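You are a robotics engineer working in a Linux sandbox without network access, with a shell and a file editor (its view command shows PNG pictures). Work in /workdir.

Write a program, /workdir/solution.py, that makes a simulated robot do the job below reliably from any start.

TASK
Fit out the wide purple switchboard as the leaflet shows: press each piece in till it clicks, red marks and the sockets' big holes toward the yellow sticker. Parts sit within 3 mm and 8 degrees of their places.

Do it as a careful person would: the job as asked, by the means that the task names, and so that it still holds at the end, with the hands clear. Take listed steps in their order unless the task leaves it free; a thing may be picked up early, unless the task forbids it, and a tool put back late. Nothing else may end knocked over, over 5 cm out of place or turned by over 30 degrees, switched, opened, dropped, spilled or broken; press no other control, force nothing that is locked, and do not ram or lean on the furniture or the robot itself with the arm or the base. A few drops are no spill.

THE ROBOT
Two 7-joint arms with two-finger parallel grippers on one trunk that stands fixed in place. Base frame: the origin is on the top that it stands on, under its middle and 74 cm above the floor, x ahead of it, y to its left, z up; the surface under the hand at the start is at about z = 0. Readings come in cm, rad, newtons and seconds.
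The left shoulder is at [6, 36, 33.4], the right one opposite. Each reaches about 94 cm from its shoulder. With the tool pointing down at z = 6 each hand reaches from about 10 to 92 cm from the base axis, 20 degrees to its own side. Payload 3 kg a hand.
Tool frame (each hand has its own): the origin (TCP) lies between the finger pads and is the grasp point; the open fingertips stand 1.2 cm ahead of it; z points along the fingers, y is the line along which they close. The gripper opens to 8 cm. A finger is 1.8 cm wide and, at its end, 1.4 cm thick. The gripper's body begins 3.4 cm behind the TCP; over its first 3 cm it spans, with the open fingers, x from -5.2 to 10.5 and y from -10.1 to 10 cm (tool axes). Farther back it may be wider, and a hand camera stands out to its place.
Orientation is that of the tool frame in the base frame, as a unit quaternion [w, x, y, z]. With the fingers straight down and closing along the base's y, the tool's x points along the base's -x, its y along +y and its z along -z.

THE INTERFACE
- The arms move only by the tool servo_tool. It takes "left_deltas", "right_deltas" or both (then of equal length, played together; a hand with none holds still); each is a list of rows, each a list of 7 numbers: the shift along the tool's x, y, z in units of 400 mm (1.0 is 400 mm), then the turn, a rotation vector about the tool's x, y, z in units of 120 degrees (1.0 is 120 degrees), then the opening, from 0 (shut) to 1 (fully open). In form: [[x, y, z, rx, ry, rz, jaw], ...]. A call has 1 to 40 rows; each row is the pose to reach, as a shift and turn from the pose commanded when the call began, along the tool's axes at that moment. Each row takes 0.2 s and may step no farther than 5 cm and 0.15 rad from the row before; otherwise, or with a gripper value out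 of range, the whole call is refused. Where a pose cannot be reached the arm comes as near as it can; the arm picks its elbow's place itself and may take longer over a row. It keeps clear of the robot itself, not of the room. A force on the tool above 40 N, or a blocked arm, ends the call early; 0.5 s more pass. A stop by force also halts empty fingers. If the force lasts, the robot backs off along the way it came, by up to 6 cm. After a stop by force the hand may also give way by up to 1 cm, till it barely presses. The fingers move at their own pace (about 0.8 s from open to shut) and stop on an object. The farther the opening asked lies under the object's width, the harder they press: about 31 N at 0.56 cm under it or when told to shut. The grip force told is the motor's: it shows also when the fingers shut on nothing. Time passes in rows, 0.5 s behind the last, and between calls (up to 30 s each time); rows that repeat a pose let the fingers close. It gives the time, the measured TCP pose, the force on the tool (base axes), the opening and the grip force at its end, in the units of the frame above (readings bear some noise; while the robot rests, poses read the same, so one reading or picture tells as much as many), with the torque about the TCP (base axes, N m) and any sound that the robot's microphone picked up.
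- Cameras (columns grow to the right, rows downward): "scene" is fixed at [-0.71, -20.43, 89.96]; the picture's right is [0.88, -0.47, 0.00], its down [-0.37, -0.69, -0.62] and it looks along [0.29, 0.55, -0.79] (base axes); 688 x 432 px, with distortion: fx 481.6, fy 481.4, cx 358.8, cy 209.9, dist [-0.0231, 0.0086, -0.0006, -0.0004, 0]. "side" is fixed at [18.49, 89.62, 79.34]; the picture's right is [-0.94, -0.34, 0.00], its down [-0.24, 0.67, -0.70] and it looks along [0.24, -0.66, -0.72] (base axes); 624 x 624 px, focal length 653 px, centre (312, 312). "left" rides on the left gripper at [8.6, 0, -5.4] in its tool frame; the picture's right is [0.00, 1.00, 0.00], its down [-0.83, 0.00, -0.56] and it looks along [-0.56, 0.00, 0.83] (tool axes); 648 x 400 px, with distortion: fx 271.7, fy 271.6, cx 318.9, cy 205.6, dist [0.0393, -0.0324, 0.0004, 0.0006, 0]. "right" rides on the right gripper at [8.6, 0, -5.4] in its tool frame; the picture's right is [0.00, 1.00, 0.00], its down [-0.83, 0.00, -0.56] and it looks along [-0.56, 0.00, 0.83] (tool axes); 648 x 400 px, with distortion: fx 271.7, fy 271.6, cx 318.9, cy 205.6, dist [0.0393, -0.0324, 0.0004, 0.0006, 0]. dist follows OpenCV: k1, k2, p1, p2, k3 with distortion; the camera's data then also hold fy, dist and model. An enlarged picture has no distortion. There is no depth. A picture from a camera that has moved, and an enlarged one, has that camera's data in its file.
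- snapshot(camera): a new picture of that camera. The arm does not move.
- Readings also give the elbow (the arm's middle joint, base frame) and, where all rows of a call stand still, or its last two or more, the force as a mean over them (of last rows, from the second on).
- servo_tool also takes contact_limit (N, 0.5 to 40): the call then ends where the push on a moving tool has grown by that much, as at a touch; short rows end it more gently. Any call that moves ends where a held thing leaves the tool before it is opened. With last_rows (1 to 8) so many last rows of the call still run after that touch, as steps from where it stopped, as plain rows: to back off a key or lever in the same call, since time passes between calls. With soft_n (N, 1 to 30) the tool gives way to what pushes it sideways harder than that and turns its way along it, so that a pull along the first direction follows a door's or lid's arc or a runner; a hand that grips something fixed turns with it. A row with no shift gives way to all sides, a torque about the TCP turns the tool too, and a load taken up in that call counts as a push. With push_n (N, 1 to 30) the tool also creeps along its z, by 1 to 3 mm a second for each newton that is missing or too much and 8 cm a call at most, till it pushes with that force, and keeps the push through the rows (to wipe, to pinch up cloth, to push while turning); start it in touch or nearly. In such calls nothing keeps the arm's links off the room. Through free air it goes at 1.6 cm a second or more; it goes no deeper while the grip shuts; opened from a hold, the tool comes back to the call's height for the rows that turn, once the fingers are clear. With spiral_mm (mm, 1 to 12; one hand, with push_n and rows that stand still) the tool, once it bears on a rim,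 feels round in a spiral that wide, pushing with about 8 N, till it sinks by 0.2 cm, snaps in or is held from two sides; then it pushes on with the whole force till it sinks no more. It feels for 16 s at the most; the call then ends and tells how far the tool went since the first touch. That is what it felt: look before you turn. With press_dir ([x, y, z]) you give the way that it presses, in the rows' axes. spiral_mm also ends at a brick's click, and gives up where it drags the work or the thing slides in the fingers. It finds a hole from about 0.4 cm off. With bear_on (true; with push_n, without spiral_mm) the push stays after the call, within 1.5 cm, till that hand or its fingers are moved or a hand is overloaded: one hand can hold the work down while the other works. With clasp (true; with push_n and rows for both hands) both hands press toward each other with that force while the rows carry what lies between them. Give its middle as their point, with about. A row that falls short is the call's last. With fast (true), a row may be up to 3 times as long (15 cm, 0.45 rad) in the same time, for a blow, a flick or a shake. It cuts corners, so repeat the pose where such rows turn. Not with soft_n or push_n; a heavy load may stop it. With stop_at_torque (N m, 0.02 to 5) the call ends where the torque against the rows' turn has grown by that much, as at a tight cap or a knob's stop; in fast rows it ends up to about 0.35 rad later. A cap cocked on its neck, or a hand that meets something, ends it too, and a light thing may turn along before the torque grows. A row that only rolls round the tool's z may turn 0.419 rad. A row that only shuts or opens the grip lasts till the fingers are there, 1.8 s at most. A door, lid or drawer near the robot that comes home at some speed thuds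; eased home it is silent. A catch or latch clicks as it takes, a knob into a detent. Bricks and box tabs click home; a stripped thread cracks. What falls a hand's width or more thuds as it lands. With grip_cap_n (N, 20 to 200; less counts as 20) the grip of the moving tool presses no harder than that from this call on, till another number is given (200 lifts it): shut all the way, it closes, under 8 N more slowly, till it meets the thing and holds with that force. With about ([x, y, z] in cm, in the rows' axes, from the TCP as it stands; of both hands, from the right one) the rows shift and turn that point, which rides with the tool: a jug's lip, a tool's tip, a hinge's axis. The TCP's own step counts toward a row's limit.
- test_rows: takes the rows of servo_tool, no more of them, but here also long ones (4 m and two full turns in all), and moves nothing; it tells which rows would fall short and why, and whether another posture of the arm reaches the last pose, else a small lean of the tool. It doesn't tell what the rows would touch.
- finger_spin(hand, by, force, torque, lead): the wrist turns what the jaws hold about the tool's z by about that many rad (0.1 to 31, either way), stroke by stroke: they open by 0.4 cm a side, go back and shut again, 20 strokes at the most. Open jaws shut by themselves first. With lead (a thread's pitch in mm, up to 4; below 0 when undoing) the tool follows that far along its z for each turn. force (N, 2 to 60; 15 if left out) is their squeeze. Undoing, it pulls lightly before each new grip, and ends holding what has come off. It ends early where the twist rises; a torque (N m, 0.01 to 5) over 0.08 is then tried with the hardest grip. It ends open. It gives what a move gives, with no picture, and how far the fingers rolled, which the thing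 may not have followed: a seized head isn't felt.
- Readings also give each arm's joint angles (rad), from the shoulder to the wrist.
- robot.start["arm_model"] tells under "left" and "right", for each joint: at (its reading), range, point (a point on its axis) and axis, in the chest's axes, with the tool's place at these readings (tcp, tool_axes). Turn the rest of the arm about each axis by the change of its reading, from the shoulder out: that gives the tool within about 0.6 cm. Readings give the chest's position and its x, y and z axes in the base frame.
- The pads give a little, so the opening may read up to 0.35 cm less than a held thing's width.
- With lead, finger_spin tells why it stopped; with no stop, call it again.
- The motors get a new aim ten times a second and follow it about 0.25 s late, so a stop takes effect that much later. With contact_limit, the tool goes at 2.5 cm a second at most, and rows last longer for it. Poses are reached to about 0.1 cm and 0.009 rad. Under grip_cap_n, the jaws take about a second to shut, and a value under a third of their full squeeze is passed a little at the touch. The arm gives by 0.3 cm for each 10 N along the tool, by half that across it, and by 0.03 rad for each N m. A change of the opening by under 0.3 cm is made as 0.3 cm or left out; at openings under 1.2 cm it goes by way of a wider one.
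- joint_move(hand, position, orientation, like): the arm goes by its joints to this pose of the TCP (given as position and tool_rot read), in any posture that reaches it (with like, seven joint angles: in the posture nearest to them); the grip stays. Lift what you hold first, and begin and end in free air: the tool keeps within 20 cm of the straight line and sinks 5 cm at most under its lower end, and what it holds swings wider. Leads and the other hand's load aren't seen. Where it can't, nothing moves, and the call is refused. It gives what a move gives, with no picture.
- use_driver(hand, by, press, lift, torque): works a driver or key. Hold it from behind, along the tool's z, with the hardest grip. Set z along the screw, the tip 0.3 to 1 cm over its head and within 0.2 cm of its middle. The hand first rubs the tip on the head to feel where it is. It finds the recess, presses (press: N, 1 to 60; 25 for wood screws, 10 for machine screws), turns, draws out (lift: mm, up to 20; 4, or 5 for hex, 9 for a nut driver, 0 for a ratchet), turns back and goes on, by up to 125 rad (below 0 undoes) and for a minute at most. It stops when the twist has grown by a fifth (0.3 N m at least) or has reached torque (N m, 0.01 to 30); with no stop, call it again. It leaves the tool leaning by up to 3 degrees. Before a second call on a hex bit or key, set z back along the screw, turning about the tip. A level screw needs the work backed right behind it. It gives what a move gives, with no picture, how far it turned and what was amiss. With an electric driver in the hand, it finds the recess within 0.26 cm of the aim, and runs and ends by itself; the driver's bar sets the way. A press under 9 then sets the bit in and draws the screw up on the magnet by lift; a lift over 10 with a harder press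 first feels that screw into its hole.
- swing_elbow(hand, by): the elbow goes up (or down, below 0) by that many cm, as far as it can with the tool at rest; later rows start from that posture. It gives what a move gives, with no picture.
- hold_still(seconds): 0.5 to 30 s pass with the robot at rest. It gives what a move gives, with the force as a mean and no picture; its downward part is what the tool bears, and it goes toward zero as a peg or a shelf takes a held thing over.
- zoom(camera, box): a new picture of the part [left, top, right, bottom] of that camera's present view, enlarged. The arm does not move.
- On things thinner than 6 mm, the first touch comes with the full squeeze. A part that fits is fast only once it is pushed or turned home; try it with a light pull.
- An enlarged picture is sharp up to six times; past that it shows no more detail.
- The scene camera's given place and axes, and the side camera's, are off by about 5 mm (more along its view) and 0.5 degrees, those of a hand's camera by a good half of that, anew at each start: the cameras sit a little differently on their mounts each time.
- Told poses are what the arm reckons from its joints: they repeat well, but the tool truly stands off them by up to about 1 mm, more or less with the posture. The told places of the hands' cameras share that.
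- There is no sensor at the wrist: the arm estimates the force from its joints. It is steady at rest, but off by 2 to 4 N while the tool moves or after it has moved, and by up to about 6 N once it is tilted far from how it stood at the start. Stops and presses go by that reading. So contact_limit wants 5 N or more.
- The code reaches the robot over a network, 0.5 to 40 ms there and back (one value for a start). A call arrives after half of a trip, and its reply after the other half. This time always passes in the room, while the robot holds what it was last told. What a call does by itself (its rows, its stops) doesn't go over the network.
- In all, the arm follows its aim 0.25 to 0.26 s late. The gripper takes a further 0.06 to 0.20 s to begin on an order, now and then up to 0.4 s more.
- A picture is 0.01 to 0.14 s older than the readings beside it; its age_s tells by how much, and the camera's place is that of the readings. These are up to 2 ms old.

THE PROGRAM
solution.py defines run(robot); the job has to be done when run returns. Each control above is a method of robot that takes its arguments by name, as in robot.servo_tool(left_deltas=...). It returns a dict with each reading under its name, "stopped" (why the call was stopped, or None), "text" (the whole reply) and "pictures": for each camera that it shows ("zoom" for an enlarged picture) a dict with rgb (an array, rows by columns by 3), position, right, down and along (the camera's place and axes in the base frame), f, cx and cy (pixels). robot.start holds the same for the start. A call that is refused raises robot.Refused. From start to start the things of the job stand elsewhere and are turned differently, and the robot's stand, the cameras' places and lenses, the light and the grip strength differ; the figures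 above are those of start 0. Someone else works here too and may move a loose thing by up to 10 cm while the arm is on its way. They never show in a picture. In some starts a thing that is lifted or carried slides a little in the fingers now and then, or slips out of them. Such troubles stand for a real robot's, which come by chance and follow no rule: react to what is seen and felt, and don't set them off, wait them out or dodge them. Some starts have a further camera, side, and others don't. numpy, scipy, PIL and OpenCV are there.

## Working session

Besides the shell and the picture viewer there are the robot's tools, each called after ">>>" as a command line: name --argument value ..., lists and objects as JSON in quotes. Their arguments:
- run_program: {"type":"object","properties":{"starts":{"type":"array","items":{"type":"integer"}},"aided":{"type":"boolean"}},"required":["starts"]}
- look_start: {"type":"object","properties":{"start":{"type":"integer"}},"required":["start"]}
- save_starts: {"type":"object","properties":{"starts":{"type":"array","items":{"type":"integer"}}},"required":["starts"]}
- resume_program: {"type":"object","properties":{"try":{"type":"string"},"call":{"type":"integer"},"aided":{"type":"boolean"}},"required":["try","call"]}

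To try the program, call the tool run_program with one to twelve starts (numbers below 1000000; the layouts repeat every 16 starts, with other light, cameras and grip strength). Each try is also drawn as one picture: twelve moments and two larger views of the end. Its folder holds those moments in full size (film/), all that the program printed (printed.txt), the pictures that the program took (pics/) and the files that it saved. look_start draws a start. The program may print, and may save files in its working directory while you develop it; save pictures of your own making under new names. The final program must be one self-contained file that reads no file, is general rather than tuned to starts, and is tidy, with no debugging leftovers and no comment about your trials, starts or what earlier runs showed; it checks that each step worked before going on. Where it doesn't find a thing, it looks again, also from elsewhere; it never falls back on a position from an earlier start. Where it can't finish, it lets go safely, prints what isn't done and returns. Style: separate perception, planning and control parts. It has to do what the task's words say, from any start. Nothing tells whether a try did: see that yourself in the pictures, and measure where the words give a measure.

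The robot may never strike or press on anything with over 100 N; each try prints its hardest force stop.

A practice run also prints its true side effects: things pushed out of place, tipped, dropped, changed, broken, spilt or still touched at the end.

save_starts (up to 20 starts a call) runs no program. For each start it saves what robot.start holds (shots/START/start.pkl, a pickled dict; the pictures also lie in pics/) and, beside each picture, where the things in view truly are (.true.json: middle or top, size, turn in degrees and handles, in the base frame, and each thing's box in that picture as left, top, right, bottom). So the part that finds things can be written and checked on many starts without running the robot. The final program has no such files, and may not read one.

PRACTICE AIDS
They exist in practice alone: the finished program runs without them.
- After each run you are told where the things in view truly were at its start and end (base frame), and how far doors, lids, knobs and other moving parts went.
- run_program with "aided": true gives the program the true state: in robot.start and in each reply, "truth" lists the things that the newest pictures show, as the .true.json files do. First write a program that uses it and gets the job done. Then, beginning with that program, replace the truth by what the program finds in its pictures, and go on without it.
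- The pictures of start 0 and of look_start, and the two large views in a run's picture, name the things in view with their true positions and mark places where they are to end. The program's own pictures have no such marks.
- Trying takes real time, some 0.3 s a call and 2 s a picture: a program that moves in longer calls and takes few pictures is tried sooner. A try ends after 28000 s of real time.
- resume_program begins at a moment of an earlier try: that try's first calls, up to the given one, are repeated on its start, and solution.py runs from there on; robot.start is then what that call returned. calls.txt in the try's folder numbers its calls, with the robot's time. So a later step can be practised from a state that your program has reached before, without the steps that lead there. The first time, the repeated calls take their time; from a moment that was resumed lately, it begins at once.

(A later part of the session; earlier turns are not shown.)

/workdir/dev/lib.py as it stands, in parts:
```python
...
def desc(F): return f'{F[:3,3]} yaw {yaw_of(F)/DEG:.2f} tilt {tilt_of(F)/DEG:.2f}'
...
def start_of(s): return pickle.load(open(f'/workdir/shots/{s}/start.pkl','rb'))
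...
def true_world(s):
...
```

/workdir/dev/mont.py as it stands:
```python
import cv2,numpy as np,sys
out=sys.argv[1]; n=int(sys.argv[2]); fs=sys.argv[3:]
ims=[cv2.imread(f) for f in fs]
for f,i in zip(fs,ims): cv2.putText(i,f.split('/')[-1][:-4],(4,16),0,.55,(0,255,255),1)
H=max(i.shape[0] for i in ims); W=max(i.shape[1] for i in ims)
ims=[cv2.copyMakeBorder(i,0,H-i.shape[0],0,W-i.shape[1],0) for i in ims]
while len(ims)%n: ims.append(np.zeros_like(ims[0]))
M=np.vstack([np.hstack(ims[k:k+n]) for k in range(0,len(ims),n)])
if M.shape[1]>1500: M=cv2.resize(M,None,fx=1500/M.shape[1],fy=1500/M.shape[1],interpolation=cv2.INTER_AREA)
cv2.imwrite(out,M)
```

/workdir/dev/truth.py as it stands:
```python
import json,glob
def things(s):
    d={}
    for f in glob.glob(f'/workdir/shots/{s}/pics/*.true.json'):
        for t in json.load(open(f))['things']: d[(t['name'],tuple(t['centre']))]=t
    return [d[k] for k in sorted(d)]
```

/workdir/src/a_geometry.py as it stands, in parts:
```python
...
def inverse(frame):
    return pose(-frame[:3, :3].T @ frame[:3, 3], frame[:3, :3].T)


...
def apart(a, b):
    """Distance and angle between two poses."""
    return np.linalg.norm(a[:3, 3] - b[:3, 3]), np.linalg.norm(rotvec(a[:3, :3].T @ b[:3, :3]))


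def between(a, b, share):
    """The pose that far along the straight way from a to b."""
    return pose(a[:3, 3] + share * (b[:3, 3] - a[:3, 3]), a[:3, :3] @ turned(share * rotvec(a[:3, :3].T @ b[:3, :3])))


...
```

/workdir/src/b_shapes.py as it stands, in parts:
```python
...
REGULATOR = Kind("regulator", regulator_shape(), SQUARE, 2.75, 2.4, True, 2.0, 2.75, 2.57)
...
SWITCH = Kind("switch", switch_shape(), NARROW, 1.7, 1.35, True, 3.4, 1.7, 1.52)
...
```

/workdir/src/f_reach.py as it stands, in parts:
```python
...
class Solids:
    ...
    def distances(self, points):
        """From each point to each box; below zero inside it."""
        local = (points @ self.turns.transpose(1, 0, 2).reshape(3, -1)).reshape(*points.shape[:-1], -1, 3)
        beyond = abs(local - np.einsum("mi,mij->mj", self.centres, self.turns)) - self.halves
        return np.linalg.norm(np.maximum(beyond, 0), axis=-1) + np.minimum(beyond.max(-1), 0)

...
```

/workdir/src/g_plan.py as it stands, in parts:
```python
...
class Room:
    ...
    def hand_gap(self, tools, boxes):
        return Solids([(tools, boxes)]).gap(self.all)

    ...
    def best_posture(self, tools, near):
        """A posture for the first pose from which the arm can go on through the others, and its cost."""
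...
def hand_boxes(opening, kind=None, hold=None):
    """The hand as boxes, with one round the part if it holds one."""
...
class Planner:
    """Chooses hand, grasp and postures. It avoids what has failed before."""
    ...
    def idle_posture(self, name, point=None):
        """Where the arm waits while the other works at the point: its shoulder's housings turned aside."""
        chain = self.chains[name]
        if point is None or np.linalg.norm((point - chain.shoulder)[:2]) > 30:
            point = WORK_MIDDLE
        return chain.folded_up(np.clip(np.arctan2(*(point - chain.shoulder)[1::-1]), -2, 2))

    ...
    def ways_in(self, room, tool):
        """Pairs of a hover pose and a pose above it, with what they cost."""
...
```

```bash
cd /workdir; cat src/g_plan.py; cat dev/plan16.sh dev/t7.py
```

```text
OTHER = {"left": "right", "right": "left"}
UNSEEN = Shape().solid((120, 0, 14), (200, 400, 28)).solid((117, 0, 50), (100, 400, 200)).boxes
WALL = Shape().solid((50, 0, 50), (100, 400, 200)).boxes
HAND = Solids([(np.eye(4), HAND_BOXES)])


class Room:
    """Tells how freely one arm moves while the other stands still."""

    def __init__(self, chains, name, idle_posture, world, without=()):
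        self.name, self.chain = name, chains[name]
        other_tool, (self.other_balls,) = chains[OTHER[name]].forward(idle_posture)
        large = [(np.eye(4), FIXTURES), (other_tool, HAND_BOXES)] + world.large_things()
        if world.leaflets:
            large.append((pose(X * max(carry(leaflet, Y * LEAFLET_SIZE[1])[0] for leaflet in world.leaflets)), WALL))
        else:
            large.append((np.eye(4), UNSEEN))
        self.large = Solids([(frame, boxes[:len(FIXTURES)]) for frame, boxes in large])
        self.all = Solids(large + world.small_things(without))

    def hand_gap(self, tools, boxes):
        return Solids([(tools, boxes)]).gap(self.all)

    def arm_gap(self, postures):
        """For each posture the least room of the links, and that between the hand and the robot."""
        tools, balls = self.chain.forward(postures)
        link, radius = self.chain.link, ARM_BALLS[:, 4]
        gaps = [(self.large.distances(balls[:, link > 2]).min(-1) - radius[link > 2]).min(-1)]
        other = np.broadcast_to(self.other_balls, balls.shape)
        for mine, those, theirs in ((link > 2, other, link >= 0), (link > 4, balls, link < 3)):
            between = np.linalg.norm(balls[:, mine, None] - those[:, None, theirs], axis=-1)
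            gaps.append((between - radius[mine, None] - radius[theirs]).min((1, 2)))
            local = (those[:, theirs] - tools[:, None, :3, 3]) @ tools[:, :3, :3]
            gaps.append((HAND.distances(local).min(-1) - radius[theirs]).min(-1))
        return np.min(gaps, axis=0)

    def best_posture(self, tools, near):
        """A posture for the first pose from which the arm can go on through the others, and its cost."""
        track = []
        for tool in tools:
            postures = self.chain.postures(tool)
            postures = postures[self.chain.slack(postures) > 0.04]
            if not len(postures):
                return None, np.inf
            track.append(postures[cdist(track[-1], postures).argmin(1)] if track else postures[::len(postures) // 30 + 1])
        track = np.array(track)
        stride = abs(np.diff(track, axis=0, prepend=track[:1])).max((0, 2))
        gap = self.arm_gap(track.reshape(-1, 7)).reshape(len(tools), -1).min(0)
        cost = (4 * np.maximum(0.3 - self.chain.slack(track).min(0), 0) + 0.6 * np.maximum(4 - gap, 0) + stride
                + 0.2 * abs(track[0] - near).max(1) + 0.15 * (track[-1][:, [2, 4]] ** 2).sum(1))
        cost[(gap < 0.5) | (stride > 1)] = np.inf
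        return track[0, cost.argmin()], cost.min()

    def free_between(self, start, goal, boxes, hand_margin, arm_margin):
        steps = np.linspace(start, goal, int(abs(goal - start).max() / 0.06) + 2)
        tools = self.chain.forward(steps)[0]
        points = tools[:, :3, 3]
        way = unit(points[-1] - points[0])
        along = np.clip((points - points[0]) @ way, 0, np.linalg.norm(points[-1] - points[0]))
        return (np.linalg.norm(points - points[0] - along[:, None] * way, axis=1).max() < 18
                and points[:, 2].min() > points[[0, -1], 2].min() - 4
                and self.hand_gap(tools, boxes) >= hand_margin and self.arm_gap(steps).min() >= arm_margin)

    def paths(self, start, goal, boxes):
        """Lists of postures that lead to the goal along straight joint moves, the short ones first."""
        hand_margin = min(2.5, self.hand_gap(self.chain.forward([start, goal])[0], boxes) - 0.3)
        arm_margin = min(2.5, self.arm_gap([start, goal]).min() - 0.3)

        def free(a, b):
            return self.free_between(a, b, boxes, hand_margin, arm_margin)

        if free(start, goal):
            yield [goal]
        random = np.random.default_rng(0)
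        vias = start + random.uniform(0, 1, (500, 1)) * (goal - start)
        vias += random.normal(size=vias.shape) * random.uniform(0.05, 0.7, (500, 1))
        vias = vias[self.chain.slack(vias) > 0.06]
        vias = vias[self.arm_gap(vias) > arm_margin + 1]
        from_start, to_goal = [], []
        for via in sorted(vias, key=lambda via: np.linalg.norm(via - start) + np.linalg.norm(via - goal)):
            first, last = free(start, via), free(via, goal)
            if first and last:
                yield [via, goal]
            elif first or last:
                (from_start if first else to_goal).append(via)
        pairs = sorted(itertools.product(from_start, to_goal), key=lambda pair: np.linalg.norm(pair[0] - pair[1]))
        yield from ([*pair, goal] for pair in pairs[:200] if free(*pair))


# ======================================================================================================
# Planning: grasps and transfers
# ======================================================================================================

HOLD_DEPTH = 0.55      # how far ahead of the TCP the held point lies
HOVER = 3.0            # the length of the straight way in to a stop
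TRAVEL_HEIGHT = 14.0
WORK_MIDDLE = np.array([32.0, 5, 0])


@dataclass(eq=False)
class Grasp:
    hold: np.ndarray    # the part's pose in the tool's frame
    width: float
    fits: bool          # whether the part can be set into its place with it
    cost: float


def grasps_of(kind):
    """All grasps across the part, the plain ones first. Leaning and skewed ones are for cramped spots."""
    grasps = []
    round_part = kind is KNOB
    for yaw, pitch, roll, skew in itertools.product(range(0, 360, 30 if round_part else 90), range(-45, 46, 15),
                                                    (0, -8, 8), (0,) if round_part else (0, -15, 15)):
        lengthwise = yaw % 180 == 0
        width = kind.size[lengthwise] + (1.8 * np.tan(abs(skew) * DEG) + 0.3 if skew else 0)
        turn = downward((yaw + skew) * DEG, pitch * DEG) @ rot(0, roll * DEG)
        tool = pose(Z * kind.grip, turn) @ pose(-Z * HOLD_DEPTH)
        fits = pitch == roll == skew == 0 and (lengthwise or kind.size != NARROW)
        grasps.append(Grasp(inverse(tool), width, fits, abs(pitch) / 20 + 3 * bool(roll) + 4 * bool(skew)))
    return sorted(grasps, key=lambda grasp: grasp.cost)


GRASPS = {place.kind: grasps_of(place.kind) for place in PLACES}


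def hand_boxes(opening, kind=None, hold=None):
    """The hand as boxes, with one round the part if it holds one."""
    boxes = [HAND_BOXES, finger_boxes(opening)]
    if kind is not None:
        corners = kind.bounds(hold)
        boxes.append([[(corners.max(0) + corners.min(0)) / 2, np.ptp(corners, axis=0) / 2]])
    return np.concatenate(boxes)


def entry_depth(kind):
    """How far the fingers set the part into its place before they let go."""
    return 0.3 if kind.size in (NARROW, SQUARE) else 0.6


@dataclass
class Stop:
    """A pose to work at. The arm travels to the posture above it, and the hand comes in by way of hover."""
    tool: np.ndarray
    hover: np.ndarray
    above: np.ndarray
    posture: np.ndarray
    opening: float
    cost: float


@dataclass
class Transfer:
    """One part brought by one hand to a target: its place, or a spot from which it is easier to take."""
    name: str
    part: Part
    grasp: Grasp
    idle: np.ndarray
    pick: Stop
    target: np.ndarray = None
    drop: Stop = None
    place: Place = None

    @property
    def cost(self):
        return self.grasp.cost + self.pick.cost + (self.drop.cost if self.drop else 0)


class Planner:
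    """Chooses hand, grasp and postures. It avoids what has failed before."""

    def __init__(self, start, world):
        self.chains = {name: Chain(start, name) for name in OTHER}
        self.world = world
        self.failures = []

    def idle_posture(self, name, point=None):
        """Where the arm waits while the other works at the point: its shoulder's housings turned aside."""
        chain = self.chains[name]
        if point is None or np.linalg.norm((point - chain.shoulder)[:2]) > 30:
            point = WORK_MIDDLE
        return chain.folded_up(np.clip(np.arctan2(*(point - chain.shoulder)[1::-1]), -2, 2))

    def room(self, name, idle, without=()):
        return Room(self.chains, name, idle, self.world, without)

    def ways_in(self, room, tool):
        """Pairs of a hover pose and a pose above it, with what they cost."""
        point = tool[:3, 3]
        outward, inward = unit(np.array([point - room.chain.shoulder, WORK_MIDDLE - point]) * (1, 1, 0))
        backs = [Z] if tool[2, 2] < -0.999 else [Z, -tool[:3, 2]]
        for aside, back in itertools.product((0 * Z, 6 * outward, 6 * inward, 12 * inward), backs):
            hover = pose(HOVER * back) @ tool
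            rise = back * (TRAVEL_HEIGHT - hover[2, 3]) / back[2]
            yield hover, pose(rise + aside) @ hover, np.linalg.norm(aside) / 15

    def stop(self, room, kind, hold, frame, openings, near, margin=0.2):
        """How the hand gets to hold the part at this frame, or None."""
        tool, best = frame @ inverse(hold), None
        gaps = [room.hand_gap(tool, hand_boxes(opening)) for opening in openings]
        risks = [5 * max(0.4 - gap, 0) + 0.8 * index if gap >= margin else np.inf for index, gap in enumerate(gaps)]
        if min(risks) == np.inf or room.best_posture([tool], near)[1] == np.inf:
            return None
        opening = openings[np.argmin(risks)]
        empty, loaded = hand_boxes(opening), hand_boxes(opening, kind, hold)
        for hover, above, cost in self.ways_in(room, tool):
            if best and best.cost < cost + 1.5:
                break
            way = [between(hover, above, share) for share in (0, 0.2, 0.4, 0.6, 0.8, 1)]
            if min(room.hand_gap(between(tool, hover, 0.5), empty), room.hand_gap(way, loaded)) >= margin:
                posture, effort = room.best_posture([above, hover, tool], near)
                cost += effort + 0.5 * max(3 - room.hand_gap(above, loaded), 0)
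                if cost < (best.cost if best else np.inf):
                    best = Stop(tool, hover, above, posture, opening, cost)
        if best:
            clutter = Solids([(tool, empty)]).distances(self.world.clutter).min(initial=9)
            best.cost += min(risks) + 2.5 * np.clip(1.5 - clutter, 0, 1.5) + 4 * sum(
                name == room.name and np.all(np.less(apart(where, tool), (3, 0.2))) for name, where in self.failures)
        return best

    def picks(self, part, postures, grasps, without=()):
        """The ways to take the part with these grasps, leaving out those far worse than the best."""
        idles = {name: self.idle_posture(OTHER[name], part.frame[:3, 3]) for name in OTHER}
        rooms = [self.room(name, idle, (part, *without)) for name, idle in idles.items()]
        found = []
        for grasp, room in itertools.product(grasps, rooms):
            if grasp.cost + 0.5 > min((pick.cost for pick in found), default=np.inf):
                break
            openings = (grasp.width + 1.2, grasp.width + 0.7)
            stop = self.stop(room, part.kind, grasp.hold, part.frame, openings, postures[room.name])
            if stop:
                found.append(Transfer(room.name, part, grasp, idles[room.name], stop))
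        return sorted(found, key=lambda pick: pick.cost)

    def set_in(self, pick, place):
        """The ways to go on from the pick and set the part into the place."""
        kind, room = place.kind, self.room(pick.name, pick.idle, (pick.part,))
        for half_turns in range(1 if kind.marked else 2):
            target = level(place.point, np.pi * half_turns)
            entered = self.world.board @ raised(target, kind.sink - entry_depth(kind))
            stop = self.stop(room, kind, pick.grasp.hold, entered, [pick.grasp.width + 0.6], pick.pick.posture, 0)
            if stop:
                yield replace(pick, target=target, drop=stop, place=place)

    def put_down(self, pick, frame):
        """The way to go on from the pick and set the part down on the top, if the hand can."""
        room = self.room(pick.name, pick.idle, (pick.part,))
        stop = self.stop(room, pick.part.kind, pick.grasp.hold, frame, [pick.grasp.width + 1], pick.pick.posture)
        return stop and replace(pick, target=frame, drop=stop)

    def direct(self, part, place, postures):
        grasps = [grasp for grasp in GRASPS[part.kind] if grasp.fits]
        return [way for pick in self.picks(part, postures, grasps) for way in self.set_in(pick, place)]

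    def free_spots(self, part):
        """Bare spots on the top between the arms, the roomy and handy ones first."""
        spots = grid(np.arange(18, 46, 3), np.arange(-24, 42, 3), [1.0])
        room = Solids(self.world.large_things() + self.world.small_things((part,))).distances(spots).min(-1)
        room = np.minimum(room, cdist(spots[:, :2], self.world.clutter[:, :2]).min(1, initial=99))
        order = np.argsort(0.5 * np.maximum(8 - room, 0) + np.linalg.norm(spots - WORK_MIDDLE, axis=1) / 15)
        chosen = []
        for spot in spots[order][room[order] > 4.2] * (1, 1, 0):
            if all(np.linalg.norm(spot - other) > 5 for other in chosen):
                chosen.append(spot)
        return chosen

    def by_way_of_the_top(self, part, place, postures):
        """The best way to move the part to a spot from which it can go to its place, and the cost of both legs."""
        picks = self.picks(part, postures, GRASPS[part.kind])[:6]
        best, least, lying = None, np.inf, part.frame
        for count, spot in enumerate(self.free_spots(part)[:10] if picks else []):
            if count >= 2 and best:
                break
            for yaw in yaw_of(self.world.board) + np.arange(8 if part.kind.marked else 4) * np.pi / 4:
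                part.frame = level(spot, yaw)
                onward = min((way.cost for way in self.direct(part, place, postures)), default=np.inf)
                for pick, half_turns in itertools.product(picks, range(1 if part.kind.marked else 2)):
                    way = pick.cost + onward + 0.5 < least and self.put_down(pick, level(spot, yaw + np.pi * half_turns))
                    if way and way.cost + onward < least:
                        best, least = way, way.cost + onward
        part.frame = lying
        return best, least

    def clearing(self, part, postures):
        """A transfer that takes away a neighbour which keeps the fingers from the part."""
        near = [other for other in self.world.loose if other is not part and apart(other.frame, part.frame)[0] < 14]
        if self.picks(part, postures, GRASPS[part.kind], near):
            for other in sorted(near, key=lambda other: apart(other.frame, part.frame)[0]):
                own_place = next(place for place in PLACES[::-1] if place.kind is other.kind)
                way, _ = self.by_way_of_the_top(other, own_place, postures)
                if way:
                    return way
        return None

    def transfer(self, place, postures, working):
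        """The next transfer toward filling the place; working is the hand that moved last."""
        parts = [part for part in self.world.loose if part.kind is place.kind]
        ways = [(way, way.cost + (way.name != working)) for part in parts for way in self.direct(part, place, postures)]
        for part in sorted(parts, key=lambda part: np.linalg.norm(part.frame[:3, 3] - WORK_MIDDLE)):
            if min((cost for _, cost in ways), default=np.inf) > 7 and not any(way and not way.place for way, _ in ways):
                way, cost = self.by_way_of_the_top(part, place, postures)
                ways.append((way, cost + 2))
        way = min(ways, key=lambda entry: entry[1], default=(None,))[0]
        return way or next(filter(None, (self.clearing(part, postures) for part in parts)), None)
python3 t7.py 0 1 2 3 4 5 6 7 > /tmp/a & python3 t7.py 8 9 10 11 12 13 14 15 >/tmp/b; wait; cat /tmp/a /tmp/b | sed 's/\[[12], [12]\]//g; s/socket:/so:/g; s/switch:/sw:/g; s/regula:/re:/; s/fuse h:/fh:/g; s/neon i:/ne:/g; s/blank:/bl:/g; s/STAGE/S/g'
from lib import *
for s in map(int,sys.argv[1:]):
    w=true_world(s); d=start_of(s); P=Planner(d,w); q={h:P.idle_posture(h) for h in OTHER}; working='right'; t0=time.time(); out=[]
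    for pl in PLACES:
        for k in range(3):
            if not any(p.kind is pl.kind for p in w.loose): out.append(f'{pl.kind.name[:6]}:unknown'); w.fitted.append(pl); break
            tr=P.transfer(pl,q,working)
            if tr is None: out.append(f'{pl.kind.name[:6]}:FAIL{[p.frame[:2,3] for p in w.loose if p.kind is pl.kind]}'); w.fitted.append(pl); break
            room=P.room(tr.name,tr.idle,(tr.part,)); n=[len(next(room.paths(a,b,hand_boxes(8)),[])) for a,b in((q[tr.name],tr.pick.posture),(tr.pick.posture,tr.drop.posture))]
            out.append(f"{pl.kind.name[:6]}:{tr.name[0]}{tr.cost:.1f}"+('' if n==[1,1] else str(n))+('' if tr.place else f' STAGE{tr.part.frame[:2,3]}c{tr.grasp.cost:.1f}'))
            working=tr.name; q={tr.name:tr.drop.posture,OTHER[tr.name]:tr.idle}
            if tr.place: w.loose.remove(tr.part); w.fitted.append(pl); break
            tr.part.frame=tr.target
    print(s,round(time.time()-t0),'s',' '.join(out))
```

```bash
cd /workdir; cat dev/lib.py dev/xbase.py
```

```text
import glob,pickle,json,sys,time,os
for _f in sorted(glob.glob('/workdir/src/*.py')): exec(compile(open(_f).read(),_f,'exec'),globals())
np.set_printoptions(precision=3,suppress=True,linewidth=170)
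def load(run,name):
    d=dict(pickle.load(open(f'/workdir/runs/{run}/log.pkl','rb'))[name]); d['rgb']=cv2.imread(f'/workdir/runs/{run}/{name}.png')[...,::-1]; return d
def loadpic(path):
    d={k:np.array(v) if isinstance(v,list) else v for k,v in json.load(open(path+'.json')).items()}; d['rgb']=cv2.imread(path+'.png')[...,::-1]; return d
def draw(view,items,path=None,gain=1.):
    im=np.clip(view.rgb[...,::-1]*gain,0,255).astype(np.uint8).copy()
    for it in items:
        o=Outline(it[0],it[1],view,it[2] if len(it)>2 else ())
        if not len(o.points): continue
        off,st=o.measure(.04)
        for u,f,s in zip(o.pixels,off,st):
            cv2.circle(im,(int(round(u[0]*16)),int(round(u[1]*16))),20,(0,255,0) if s>.3 and abs(f)<1 else (0,255,255) if s>.3 else (0,0,255),-1,cv2.LINE_AA,4)
    if path: cv2.imwrite(path,im)
    return im
def desc(F): return f'{F[:3,3]} yaw {yaw_of(F)/DEG:.2f} tilt {tilt_of(F)/DEG:.2f}'
CAM=CAMERA
from truth import things
NAMES={'blue fuse':FUSE,'clip-in blank':BLANK,'clip-in socket':SOCKET,'clip-in switch':SWITCH,'fan regulator':REGULATOR,'fuse holder':HOLDER,'neon indicator':NEON,'regulator knob':KNOB}
def start_of(s): return pickle.load(open(f'/workdir/shots/{s}/start.pkl','rb'))
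def leaflet_at(x,y,yaw): return level((x,y,0),yaw*DEG)@pose(-Y*9.65,rot(0,LEAFLET_SLOPE))
def true_world(s):
    w=World()
    for t in things(s):
        c=t['centre']
        if t['name'] in NAMES: w.loose.append(Part(NAMES[t['name']],level((*c[:2],0),t['yaw']*DEG)))
        elif t['name']=='wide purple switchboard': w.board=level((*c[:2],5),t['yaw']*DEG)
        elif t['name']=='switchboard leaflet': w.leaflets=[leaflet_at(*c[:2],t['yaw']),leaflet_at(c[0],c[1]-60,-90)]
    if not w.leaflets: w.leaflets=[leaflet_at(56.9,9.5,-90),leaflet_at(56.9,-50.5,-90)]
    return w

import pickle,time
np.set_printoptions(precision=3,suppress=True,linewidth=170)
def desc(F): return f'{F[:3,3]} yaw {yaw_of(F)/DEG:.2f} tilt {tilt_of(F)/DEG:.2f}'
class XR:
    def __init__(s,robot):
        s.robot=robot; s.r=robot.start; s.jaw={h:min(1,s.r[h+'_opening']/8) for h in('left','right')}; s.log={}; s.M={h:np.eye(4) for h in s.jaw}
    def pose(s,h):
        q=s.r[h+'_tool_rot']; return pose(s.r[h+'_position'],Rotation.from_quat([*q[1:],q[0]]).as_matrix())
    def show(s,h,tag=''):
        r=s.r
        extra=[l for l in r['text'].split('\n') if not l.startswith(('left','right','chest','time'))]
        print(tag,h,'t',r['time'],r[h+'_position'],'F',r[h+'_wrist_force'],'T',r[h+'_wrist_torque'],'open',r[h+'_opening'],r[h+'_gripper_force'],r['stopped'],extra)
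    def shift(s,h,D,jaw=None,step=3.,hold=1,tag='',**kw):
        if jaw is not None: s.jaw[h]=jaw/8
        d=D[:3,3]; rv=rotvec(D[:3,:3])
        n=int(max(np.linalg.norm(d)/step,np.linalg.norm(rv)/.13))+1
        rows=[[*(d*min(k,n)/n/40),*(rv*min(k,n)/n/np.radians(120)),s.jaw[h]] for k in range(1,n+1+hold)]
        s.r=s.robot.servo_tool(**{h+'_deltas':[[float(v) for v in x] for x in rows]},**kw); s.show(h,tag)
    def move(s,h,T,**kw): s.shift(h,inverse(s.pose(h))@T,**kw)
    def look(s,h,P,name=None,pad=8):
        T=s.pose(h); C=T@CAMERA@s.M[h]; L=carry(inverse(C),np.atleast_2d(P)); u=L[:,:2]/L[:,2:]*271.7+(318.9,205.6)
        c=(u.min(0)+u.max(0))/2; e=(u.max(0)-u.min(0))/2+pad; k=min(1,max(e[0]/324,e[1]/200,1/6)); e=np.array([324,200])*k; c=np.clip(c,e,(648,400)-e)
        s.r={**s.r,**s.robot.zoom(camera=h,box=[int(round(v)) for v in(*(c-e),*(c+e))])}; p=s.r['pictures']['zoom']
        if name:
            cv2.imwrite(name+'.png',p['rgb'][...,::-1]); d={k:v for k,v in p.items() if k!='rgb'}; d['cam']=h; d['opening']=s.r[h+'_opening']; d['truth']=s.r.get('truth'); s.log[name]=d; pickle.dump(s.log,open('log.pkl','wb'))
        return View(p,s.M[h])
    def calib(s,h):
        T=s.pose(h); views=[s.look(h,carry(T,grid((-1,1),(sd*3.8,sd*5.4),(-.7,1.2)))) for sd in(-1,1)]
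        T=views[0].told@inverse(CAMERA); S=pad_shape(s.r[h+'_opening']); doubt=[.3,.3,.3,.004,.004,.004]
        shifts=grid(span(.8,.1),span(.8,.1),[0])@views[0].told[:3,:3].T
        best=max((refine(S,F,views,doubt,[.25,.15,.08,.04,.04],prior=T) for F in sweep(S,[T],shifts,views,.1,keep=3)),key=lambda f:f.support)
        M=inverse(views[0].told)@T@inverse(best.frame)@views[0].told; s.M[h]=M
        print('calib',M[:3,3],rotvec(M[:3,:3])/DEG,best.support,best.seen)
    def corners(s,k,F,m=.5): return carry(F,grid((-k.size[0]/2-m,k.size[0]/2+m),(-k.size[1]/2-m,k.size[1]/2+m),(0,k.top)))
    def pick(s,h,k,p,yaw,gy,name,lift=12):
        F=level((*p,0),yaw*DEG); G=inverse(pose(Z*(k.top+(.4 if k not in(KNOB,FUSE) else 0.2)),downward(gy*DEG)))
        w=k.size[1 if gy%180==0 else 0]
        s.move(h,raised(F@inverse(G),8),jaw=min(8,w+1.6),hold=2)
        v=s.look(h,s.corners(k,F),name+'_pre')
        f=refine(k.shape,F,[v],[.5,.5,.1,.01,.01,.1],[.3,.2,.15,.08,.05]); print(name,desc(f.frame),f.support)
        F=level(f.frame[:3,3],yaw_of(f.frame))
        s.move(h,F@inverse(G),hold=2); s.shift(h,np.eye(4),jaw=0,tag='grip'); s.move(h,raised(s.pose(h),lift))
        return G
    def measure(s,h,k,G,B,pl,name):
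        T=s.pose(h); op=s.r[h+'_opening']
        v=s.look(h,s.corners(k,T@G),name+'_h'); T=v.told@inverse(CAMERA); sc=[(T,finger_boxes(op))]
        shifts=grid(span(.6,.15),[0],span(.6,.15))@T[:3,:3].T
        f=max([refine(k.shape,F,[v],[.5,.1,.5,.03,.15,.03],[.25,.15,.08,.04,.04],sc,axes=T[:3,:3],prior=T@G) for F in sweep(k.shape,[T@G],shifts,[v],.15,sc,keep=3)],key=lambda f:f.support)
        G=inverse(T)@f.frame
        v=s.look(h,carry(B,np.array([*pl.point[:2],0])+grid((-5,5),(-5,5),[0])),name+'_b'); T=v.told@inverse(CAMERA)
        sc=[(T,finger_boxes(op)),(T@G,k.shape.boxes)]+[(B@pose(q.point),q.kind.shape.boxes) for q in s.done]
        b=refine(BOARD,B,[v],[.5,.5,.5,.01,.01,.02],[.3,.15,.08,.05,.04],sc)
        E=inverse(b.frame@pose(pl.point))@T@G
        print(name,'hand',round(f.support,2),'board',desc(b.frame),round(b.support,2),round(b.seen),'ERR',E[:3,3],rotvec(E[:3,:3])/DEG)
        return T,G,b.frame,E
    done=[]
```

```bash
cd /workdir; sed -i 's/.reshape(\*points.shape\[:-1\], -1, 3)/.reshape(*points.shape[:-1], len(self.centres), 3)/' src/f_reach.py; cd dev; export OMP_NUM_THREADS=1; time timeout 560 bash plan16.sh
```

```text
0 10 s so:r1.4 so:r2.0 re:r2.0 fh:r0.9 sw:r3.8 sw:r4.8 sw:l4.5 sw:l5.3 sw:r3.8 S[21.5 39.4]c1.5 sw:r2.3 bl:l4.2 ne:r2.2 knob:r0.7 fuse:r0.7
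1 11 s so:r2.0 so:l1.7 re:l0.8 fh:l1.5 sw:r2.0 sw:r2.2 sw:r2.8 sw:l3.7 sw:r1.8 S[16.5 18.2]c0.0 sw:r3.4 bl:l4.1[2, 3] S[55.1 32.8]c1.5 bl:l2.2 ne:r3.2 knob:r1.4 fuse:r2.5
2 11 s so:l2.4 so:r3.1 re:r1.1 fh:r1.7 S[14.  21.3]c0.8 fh:l1.8 sw:l4.9 sw:l5.5 sw:l5.7 sw:l6.6 sw:l3.4 S[21.5 52.8]c0.0 sw:r2.2 bl:l4.0 ne:l5.6 knob:r1.4 fuse:l4.8
3 10 s so:r1.5 so:l1.5 re:l1.1 fh:r2.5 S[12.7  1. ]c0.8 fh:r1.3 sw:r2.3 sw:r2.1 sw:r2.8 sw:r4.3 sw:r1.0 S[39.6 32.5]c0.0 sw:r2.8 bl:l0.9 S[54.3 42.6]c0.0 bl:l2.7 ne:l4.1 knob:l1.4 fuse:r2.2
4 13 s so:r2.3 so:l1.3 re:l0.5 fh:l1.6 sw:r2.2 sw:r3.3 sw:l3.1 sw:r4.8 sw:r5.1 S[ 3.2 23.2]c0.8 sw:r3.2 bl:r2.4 ne:l4.6 knob:r1.6 fuse:l2.1 S[20.2  1.9]c0.8 fuse:l1.4
5 14 s so:r2.0 so:r2.2 re:r1.0 fh:r0.9 sw:r2.2 sw:l4.3 sw:l4.8 sw:l5.9 sw:l7.6 bl:l3.7 ne:l4.6 knob:r1.5 fuse:r3.2 S[15.4 27.3]c0.8 fuse:r0.8
6 14 s so:r0.9 so:r1.2 re:r1.1 fh:r1.6 sw:l4.7 sw:l6.8[3, 1] sw:r2.4 S[10.5 22.4]c0.0 sw:r2.3 sw:l4.6 S[16.2 46.5]c2.2 sw:r2.5 sw:l2.0 S[59.8 52.1]c0.8 sw:r2.8 bl:r1.5 S[21.  30.3]c0.0 bl:r2.1 ne:r2.1 S[11.1  4.6]c0.8 ne:r2.3 knob:r1.0 fuse:r0.7
7 12 s so:r1.5 so:l1.1 re:l0.7 fh:l1.3 sw:r2.2 sw:r2.4 sw:r1.2 S[28.3 32.9]c0.0 sw:r2.8 sw:r1.2 S[42.1 32.5]c0.0 sw:r2.4 sw:l3.7 S[25.1 42. ]c1.5 sw:l2.3 bl:l3.1 ne:l0.9 S[20.3 -1.1]c0.0 ne:r2.6 knob:l0.7 fuse:l1.6
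8 6 s so:r2.3 so:l1.4 re:l1.0 fh:l1.2 sw:r2.2 sw:r2.4 sw:r3.4 sw:l2.9 sw:l7.2 bl:r2.2 ne:r2.1 knob:r1.0 fuse:l1.6
9 6 s so:l1.3 so:l0.6 S[ 45.7 -10.7]c0.0 so:l0.9 re:l0.5 fh:l1.9 sw:l3.2 sw:r2.4 sw:r2.5 sw:r2.7 sw:r3.7 bl:r2.7 ne:l3.0 S[ 6.7 -7.4]c0.8 ne:r2.2 knob:r2.1 fuse:r1.8
10 11 s so:r1.4 so:r1.5 re:r1.2 fh:r1.4 sw:l5.4 sw:l6.7 sw:r2.2 S[19.6 29.2]c0.0 sw:r2.2 sw:l2.0 S[39.8 44.5]c0.0 sw:r2.3 sw:l4.4 S[17.3 47.7]c2.2 sw:r2.6 bl:l3.0 ne:l4.6 knob:l1.3 fuse:l1.7
11 6 s so:l1.8 so:l1.7 re:l1.1 fh:l0.7 sw:l2.8 sw:r2.1 sw:r2.4 sw:r3.6 sw:r1.8 S[22.9 12.1]c0.0 sw:r2.6 bl:l2.6 ne:r3.3 S[9.5 4.7]c1.5 ne:r2.5 knob:r1.7 fuse:r1.6
12 9 s so:r1.7 so:l4.0[3, 2] re:l1.1 fh:l1.9 sw:r2.7 sw:r2.9 sw:r2.7 sw:r4.3 sw:l3.0[2, 3] S[57.8 36.6]c1.5 sw:l2.6 bl:r2.6 ne:r5.7 knob:l1.1 fuse:r2.6
13 11 s so:l2.8 so:l6.9 S[11.6 -0.6]c4.8 so:l0.8 re:FAIL[array([ 50.3, -13.8])] fh:l3.0 sw:r2.1 sw:r2.1 sw:r2.7 sw:r2.9 sw:r3.7 S[19.8 38. ]c0.8 sw:r2.8 bl:r5.5 S[12.2 25. ]c1.5 bl:r2.6 ne:r2.9 knob:l0.7 fuse:l2.1
14 9 s so:r1.8 so:l1.1 re:l0.8 fh:l1.7 sw:r2.0 sw:r2.3 sw:r2.9 S[17.9 27.9]c0.0 sw:l2.9 sw:r2.7 S[24.1 36.7]c0.8 sw:l2.6 sw:FAIL[array([57.1, 38. ])] bl:l2.6 ne:r2.5 knob:l1.1 fuse:l2.0
15 14 s so:r1.9 so:r2.2 re:l0.7 fh:l1.3 sw:r2.2 sw:r3.0 sw:r1.9 S[13.7 22.7]c0.0 sw:r2.5 sw:r2.3 S[23.8 38.4]c0.8 sw:r2.5 sw:l2.1 S[53.9 41. ]c0.8 sw:l2.3 bl:l3.1 ne:l1.0 S[ 12.9 -11. ]c0.0 ne:r2.6 knob:l0.7 fuse:r0.8
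real	1m35.249s
user	2m46.523s
sys	0m1.505s
```

View /workdir/start0/pics/000_scene.png

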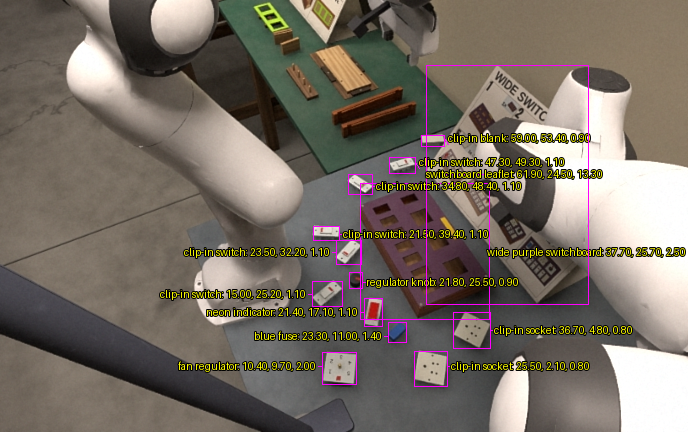

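```bash
cd /workdir/dev; cat > t10.py <<'E'
from lib import *
for s,kind,xy in ((13,REGULATOR,(50.3,-13.8)),(14,SWITCH,(57.1,38))):
    w=true_world(s); d=start_of(s); P=Planner(d,w); q={h:P.idle_posture(h) for h in OTHER}
    part=min(w.loose,key=lambda p:np.linalg.norm(p.frame[:2,3]-xy))
    print(s,desc(part.frame),[desc(l) for l in w.leaflets],desc(w.board))
    for p in w.loose:
        if apart(p.frame,part.frame)[0]<16: print('  near',p.kind.name,desc(p.frame))
    for name in OTHER:
        room=P.room(name,P.idle_posture(OTHER[name],part.frame[:3,3]),(part,))
        res=[]
        for g in GRASPS[kind]:
            tool=part.frame@inverse(g.hold); gap=room.hand_gap(tool,hand_boxes(g.width+.7))
            res.append((gap,g.cost,room.best_posture([tool],q[name])[1],np.round(tool[:3,2],2),np.round(tool[:3,1],2)))
        for r in sorted(res,key=lambda r:-r[0])[:8]: print('   ',name,r)
E
OMP_NUM_THREADS=1 python3 t10.py; python3 mont.py /tmp/m.png 2 ../shots/13/pics/000_scene.png ../shots/14/pics/000_scene.png; ls ../shots/13/pics ../shots/14/pics
```

```text
13 [ 50.3 -13.8   0. ] yaw 7.00 tilt 0.00 ['[47.25  9.5   0.  ] yaw -90.00 tilt 54.00', '[ 47.25 -50.5    0.  ] yaw -90.00 tilt 54.00'] [30.4 10.4  5. ] yaw -88.00 tilt 0.00
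  near regulator [ 50.3 -13.8   0. ] yaw 7.00 tilt 0.00
  near neon indicator [ 39.3 -21.1   0. ] yaw 166.00 tilt 0.00
    left (np.float64(1.4704809471616702), 5.5, np.float64(0.21840934381959823), array([ 0.07,  0.5 , -0.87]), array([ 0.99, -0.14,  0.  ]))
    left (np.float64(1.4032738110421974), 6.25, np.float64(0.5389175363560654), array([ 0.1 ,  0.7 , -0.71]), array([ 0.99, -0.14,  0.  ]))
    left (np.float64(1.183797635585952), 5.5, np.float64(1.470339968140916), array([ 0.07,  0.5 , -0.87]), array([-0.99,  0.14,  0.  ]))
    left (np.float64(1.118489900973767), 4.75, np.float64(0.25828140622308976), array([ 0.04,  0.26, -0.97]), array([ 0.99, -0.14,  0.  ]))
    left (np.float64(0.9508273149509101), 5.25, np.float64(0.8774728522063748), array([ 0.05,  0.71, -0.7 ]), array([0.99, 0.02, 0.1 ]))
    left (np.float64(0.9419818641106712), 7.75, np.float64(1.0255595048057566), array([ 0.17,  0.23, -0.96]), array([-0.98,  0.17, -0.13]))
    left (np.float64(0.9419818641106712), 7.75, np.float64(0.29559021146590814), array([ 0.17,  0.23, -0.96]), array([ 0.98, -0.17,  0.13]))
    left (np.float64(0.9123337277009007), 9.25, np.float64(0.265468609403458), array([ 0.24,  0.67, -0.7 ]), array([ 0.97, -0.24,  0.1 ]))
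    right (np.float64(1.4704809471616702), 5.5, np.float64(0.5481293292338848), array([ 0.07,  0.5 , -0.87]), array([ 0.99, -0.14,  0.  ]))
    right (np.float64(1.4032738110421974), 6.25, np.float64(1.1744098279549895), array([ 0.1 ,  0.7 , -0.71]), array([ 0.99, -0.14,  0.  ]))
    right (np.float64(1.183797635585952), 5.5, np.float64(0.5528542428024971), array([ 0.07,  0.5 , -0.87]), array([-0.99,  0.14,  0.  ]))
    right (np.float64(1.118489900973767), 4.75, np.float64(0.4664816151203127), array([ 0.04,  0.26, -0.97]), array([ 0.99, -0.14,  0.  ]))
    right (np.float64(0.9508273149509101), 5.25, np.float64(1.316733145001674), array([ 0.05,  0.71, -0.7 ]), array([0.99, 0.02, 0.1 ]))
    right (np.float64(0.9419818641106712), 7.75, np.float64(0.47876376697859113), array([ 0.17,  0.23, -0.96]), array([-0.98,  0.17, -0.13]))
    right (np.float64(0.9419818641106712), 7.75, np.float64(0.5162110072883074), array([ 0.17,  0.23, -0.96]), array([ 0.98, -0.17,  0.13]))
    right (np.float64(0.9123337277009007), 9.25, np.float64(0.9880824320255193), array([ 0.24,  0.67, -0.7 ]), array([ 0.97, -0.24,  0.1 ]))
14 [57.1 38.   0. ] yaw -105.00 tilt 0.00 ['[47.25  9.5   0.  ] yaw -90.00 tilt 54.00', '[ 47.25 -50.5    0.  ] yaw -90.00 tilt 54.00'] [31.5  9.5  5. ] yaw -90.00 tilt 0.00
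  near switch [57.1 38.   0. ] yaw -105.00 tilt 0.00
    left (np.float64(0.14889890398976036), 6.25, np.float64(1.2375147792136851), array([ 0.61, -0.35, -0.71]), array([-0.5 , -0.87,  0.  ]))
    left (np.float64(0.005028580699953267), 9.25, np.float64(0.8033105619715024), array([ 0.54, -0.47, -0.7 ]), array([-0.58, -0.81,  0.1 ]))
    left (np.float64(-0.006030612686574344), 8.5, np.float64(0.5563128168231435), array([ 0.36, -0.37, -0.86]), array([ 0.56,  0.82, -0.12]))
    left (np.float64(-0.006030612686574344), 8.5, np.float64(0.6453719000513727), array([ 0.36, -0.37, -0.86]), array([-0.56, -0.82,  0.12]))
    left (np.float64(-0.12164427717863191), 7.0, np.float64(0.8940333126892503), array([ 0.14, -0.  , -0.99]), array([ 0.99, -0.  ,  0.14]))
    left (np.float64(-0.12164427717863191), 7.75, np.float64(inf), array([ 0.14,  0.26, -0.96]), array([ 0.99, -0.04,  0.13]))
    left (np.float64(-0.12164427717863902), 7.75, np.float64(0.4504833041293598), array([ 0.14, -0.26, -0.96]), array([0.99, 0.04, 0.13]))
    left (np.float64(-0.14750729664386064), 9.25, np.float64(0.46949034242545395), array([ 0.14, -0.7 , -0.7 ]), array([-0.99, -0.1 , -0.1 ]))
    right (np.float64(0.14889890398976036), 6.25, inf, array([ 0.61, -0.35, -0.71]), array([-0.5 , -0.87,  0.  ]))
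    right (np.float64(0.005028580699953267), 9.25, inf, array([ 0.54, -0.47, -0.7 ]), array([-0.58, -0.81,  0.1 ]))
    right (np.float64(-0.006030612686574344), 8.5, inf, array([ 0.36, -0.37, -0.86]), array([ 0.56,  0.82, -0.12]))
    right (np.float64(-0.006030612686574344), 8.5, inf, array([ 0.36, -0.37, -0.86]), array([-0.56, -0.82,  0.12]))
    right (np.float64(-0.12164427717863191), 7.0, inf, array([ 0.14, -0.  , -0.99]), array([ 0.99, -0.  ,  0.14]))
    right (np.float64(-0.12164427717863191), 7.75, inf, array([ 0.14,  0.26, -0.96]), array([ 0.99, -0.04,  0.13]))
    right (np.float64(-0.12164427717863902), 7.75, inf, array([ 0.14, -0.26, -0.96]), array([0.99, 0.04, 0.13]))
    right (np.float64(-0.14750729664386064), 9.25, inf, array([ 0.14, -0.7 , -0.7 ]), array([-0.99, -0.1 , -0.1 ]))
../shots/13/pics:
000_left.json
000_left.png
000_left.true.json
000_right.json
000_right.png
000_right.true.json
000_scene.json
000_scene.png
000_scene.true.json
000_side.json
000_side.png
000_side.true.json

../shots/14/pics:
000_left.json
000_left.png
000_left.true.json
000_right.json
000_right.png
000_right.true.json
000_scene.json
000_scene.png
000_scene.true.json
000_side.json
000_side.png
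000_side.true.json
```

View /tmp/m.png

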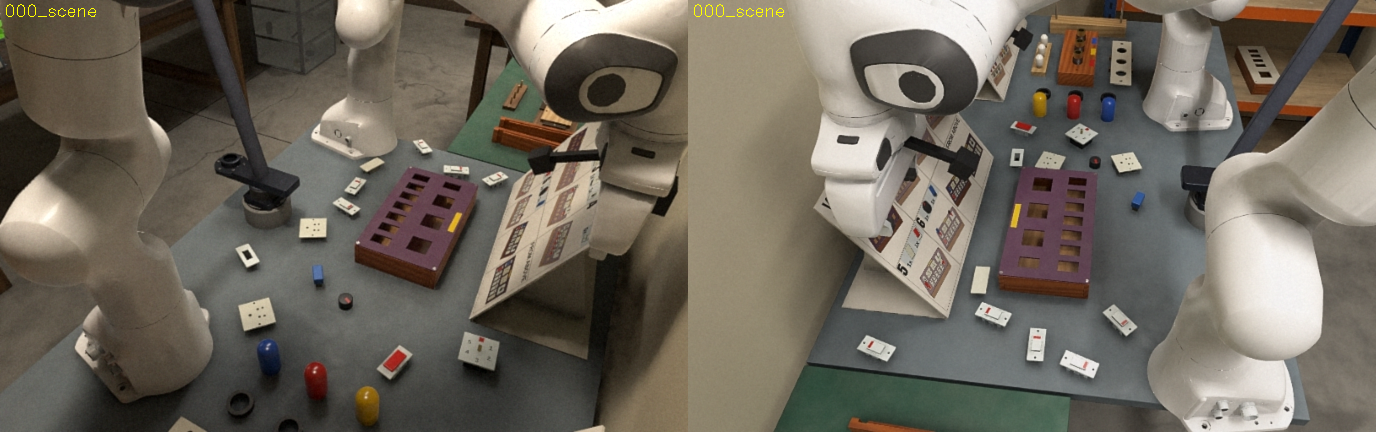

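```bash
cd /workdir/dev; cat > t10.py <<'E'
from lib import *
for s,kind,xy in ((13,REGULATOR,(50.3,-13.8)),):
    w=true_world(s); d=start_of(s); P=Planner(d,w); q={h:P.idle_posture(h) for h in OTHER}
    part=min(w.loose,key=lambda p:np.linalg.norm(p.frame[:2,3]-xy))
    picks=P.picks(part,q,GRASPS[kind]); print([(p.name,p.cost,p.grasp.cost) for p in picks])
    for name in OTHER:
        room=P.room(name,P.idle_posture(OTHER[name],part.frame[:3,3]),(part,))
        for g in GRASPS[kind]:
            tool=part.frame@inverse(g.hold); gap=room.hand_gap(tool,hand_boxes(g.width+.7))
            if gap>.5:
                print(name,g.cost,round(gap,2),[ (round(room.hand_gap(between(tool,h,.5),hand_boxes(g.width+.7)),1),round(room.hand_gap([between(h,a,x) for x in (0,.2,.4,.6,.8,1)],hand_boxes(g.width+.7,kind,g.hold)),1)) for h,a,c in P.ways_in(room,tool)])
E
OMP_NUM_THREADS=1 python3 t10.py | sed 's/np.float64//g' | head -20
```

```text
[]
left 1.5 0.59 [((0.6), (-1.9)), ((1.1), (-0.4)), ((0.6), (-1.9)), ((1.1), (-2.6)), ((0.6), (-1.9)), ((1.1), (-0.4)), ((0.6), (-1.9)), ((1.1), (-0.8))]
left 1.5 0.59 [((0.6), (-1.9)), ((1.3), (-0.4)), ((0.6), (-1.9)), ((1.3), (-2.6)), ((0.6), (-1.9)), ((1.3), (-0.4)), ((0.6), (-1.9)), ((1.3), (-0.8))]
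left 2.25 0.58 [((0.6), (-2.1)), ((1.6), (-3.1)), ((0.6), (-2.1)), ((1.6), (-6.5)), ((0.6), (-2.1)), ((1.6), (-0.6)), ((0.6), (-2.1)), ((1.6), (-0.6))]
left 4.5 0.91 [((0.9), (-1.9)), ((1.0), (-0.4)), ((0.9), (-1.9)), ((1.0), (-1.8)), ((0.9), (-2.1)), ((1.0), (-0.4)), ((0.9), (-1.9)), ((1.0), (-0.7))]
left 4.5 0.91 [((0.9), (-1.9)), ((1.7), (-0.4)), ((0.9), (-1.9)), ((1.7), (-1.8)), ((0.9), (-2.1)), ((1.7), (-0.4)), ((0.9), (-1.9)), ((1.7), (-0.7))]
left 4.75 1.12 [((1.7), (-1.8)), ((2.0), (-1.1)), ((1.7), (-1.8)), ((2.0), (-1.1)), ((1.7), (-2.3)), ((2.0), (-1.2)), ((1.7), (-1.8)), ((2.0), (-1.5))]
left 5.25 0.95 [((1.0), (-2.1)), ((1.7), (-1.3)), ((1.0), (-2.1)), ((1.7), (-4.2)), ((1.0), (-2.3)), ((1.7), (-1.1)), ((1.0), (-2.2)), ((1.7), (-1.1))]
left 5.5 1.18 [((1.7), (-2.3)), ((1.9), (-0.8)), ((1.7), (-2.3)), ((1.9), (-2.3)), ((1.7), (-2.5)), ((1.9), (-0.8)), ((1.7), (-2.3)), ((1.9), (-1.2))]
left 5.5 1.47 [((1.7), (-2.3)), ((2.4), (-0.8)), ((1.7), (-2.3)), ((2.4), (-2.3)), ((1.7), (-2.5)), ((2.4), (-0.8)), ((1.7), (-2.3)), ((2.4), (-1.2))]
left 6.25 1.4 [((1.7), (-2.4)), ((2.5), (-1.5)), ((1.7), (-2.4)), ((2.5), (-4.0)), ((1.7), (-2.6)), ((2.5), (-1.2)), ((1.7), (-2.4)), ((2.5), (-1.2))]
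left 7.75 0.94 [((1.8), (-2.0)), ((2.1), (-1.2)), ((1.8), (-2.0)), ((2.1), (-1.2)), ((1.8), (-2.5)), ((2.1), (-1.2)), ((1.8), (-2.0)), ((2.1), (-1.2))]
left 7.75 0.94 [((1.8), (-2.0)), ((2.2), (-1.2)), ((1.8), (-2.0)), ((2.2), (-1.2)), ((1.8), (-2.5)), ((2.2), (-1.2)), ((1.8), (-2.0)), ((2.2), (-1.2))]
left 8.5 0.56 [((1.4), (-2.1)), ((0.9), (-0.6)), ((1.4), (-2.1)), ((0.9), (-4.6)), ((1.4), (-2.3)), ((0.9), (-0.6)), ((1.4), (-2.1)), ((0.9), (-1.2))]
left 8.5 0.87 [((1.9), (-2.5)), ((2.2), (-1.1)), ((1.9), (-2.5)), ((2.2), (-1.1)), ((1.9), (-2.8)), ((2.2), (-1.1)), ((1.9), (-2.5)), ((2.2), (-1.1))]
left 8.5 0.87 [((1.9), (-2.5)), ((2.2), (-1.1)), ((1.9), (-2.5)), ((2.2), (-1.1)), ((1.9), (-2.8)), ((2.2), (-1.1)), ((1.9), (-2.5)), ((2.2), (-1.1))]
left 8.5 0.87 [((1.4), (-2.1)), ((2.0), (-0.6)), ((1.4), (-2.1)), ((2.0), (-4.6)), ((1.4), (-2.3)), ((2.0), (-0.6)), ((1.4), (-2.1)), ((2.0), (-1.2))]
left 9.25 0.91 [((2.0), (-2.6)), ((2.0), (-1.7)), ((2.0), (-2.6)), ((2.0), (-2.1)), ((2.0), (-2.9)), ((2.0), (-1.7)), ((2.0), (-2.6)), ((2.0), (-1.7))]
left 9.25 0.91 [((1.3), (-2.2)), ((2.0), (-3.4)), ((1.3), (-2.2)), ((2.0), (-6.2)), ((1.3), (-2.3)), ((2.0), (-1.3)), ((1.3), (-2.2)), ((2.0), (-1.3))]
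right 1.5 0.59 [((0.6), (-1.9)), ((1.1), (-0.4)), ((0.6), (-3.5)), ((1.1), (-1.4)), ((0.6), (-1.9)), ((1.1), (-0.4)), ((0.6), (-1.9)), ((1.1), (-0.8))]
```

```bash
cd /workdir; ls runs; ls runs/004*/ runs/009*/pics | head -80; cat runs/009*/calls.txt | head -20; python3 dev/mont.py /tmp/m.png 2 runs/004*/bq0.png runs/004*/bq1.png runs/004*/bq2.png runs/004*/bq3.png; python3 -c "
import cv2,glob;print(cv2.imread(glob.glob('runs/004*/bq0.png')[0]).shape)"
```

```text
002_start0
003_start3
004_start0
005_start0
006_start0
007_start0
008_start0
009_start0
010_start0
runs/004_start0/:
b0.png
b1.png
b2.png
b3.png
bl0.png
bl1.png
bq0.png
bq1.png
bq2.png
bq3.png
bz0.png
bz1.png
bz2.png
bz3.png
calls.txt
fh0.png
fh1.png
film
film.png
fr0.png
fr1.png
fu0.png
fu1.png
kn0.png
kn1.png
log.pkl
ne0.png
ne1.png
pics
printed.txt
so0.png
so1.png
solution.py
sw0.png
sw1.png

runs/009_start0/pics:
000_left.json
000_left.png
000_right.json
000_right.png
000_scene.json
000_scene.png
000_side.json
000_side.png
002_zoom.json
002_zoom.png
003_zoom.json
003_zoom.png
006_zoom.json
006_zoom.png
012_zoom.json
012_zoom.png
013_zoom.json
013_zoom.png
015_zoom.json
015_zoom.png
016_zoom.json
016_zoom.png
018_zoom.json
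018_zoom.png
019_zoom.json
019_zoom.png
021_zoom.json
021_zoom.png
022_zoom.json
022_zoom.png
025_zoom.json
025_zoom.png
026_zoom.json
026_zoom.png
028_zoom.json
028_zoom.png
030_zoom.json
030_zoom.png
031_zoom.json
031_zoom.png
033_zoom.json
033_zoom.png
1 1.6 s servo_tool
2 1.6 s zoom
3 1.6 s zoom
4 6.0 s servo_tool
5 6.0 s zoom
6 7.6 s servo_tool
7 9.2 s servo_tool
8 10.9 s servo_tool
9 15.2 s servo_tool
10 15.2 s zoom
11 15.3 s zoom
12 16.5 s servo_tool
13 16.5 s zoom
14 16.7 s zoom
15 17.8 s servo_tool
16 17.8 s zoom
17 18.0 s zoom
18 19.1 s servo_tool
19 19.1 s zoom
20 19.2 s zoom
(398, 648, 3)
```

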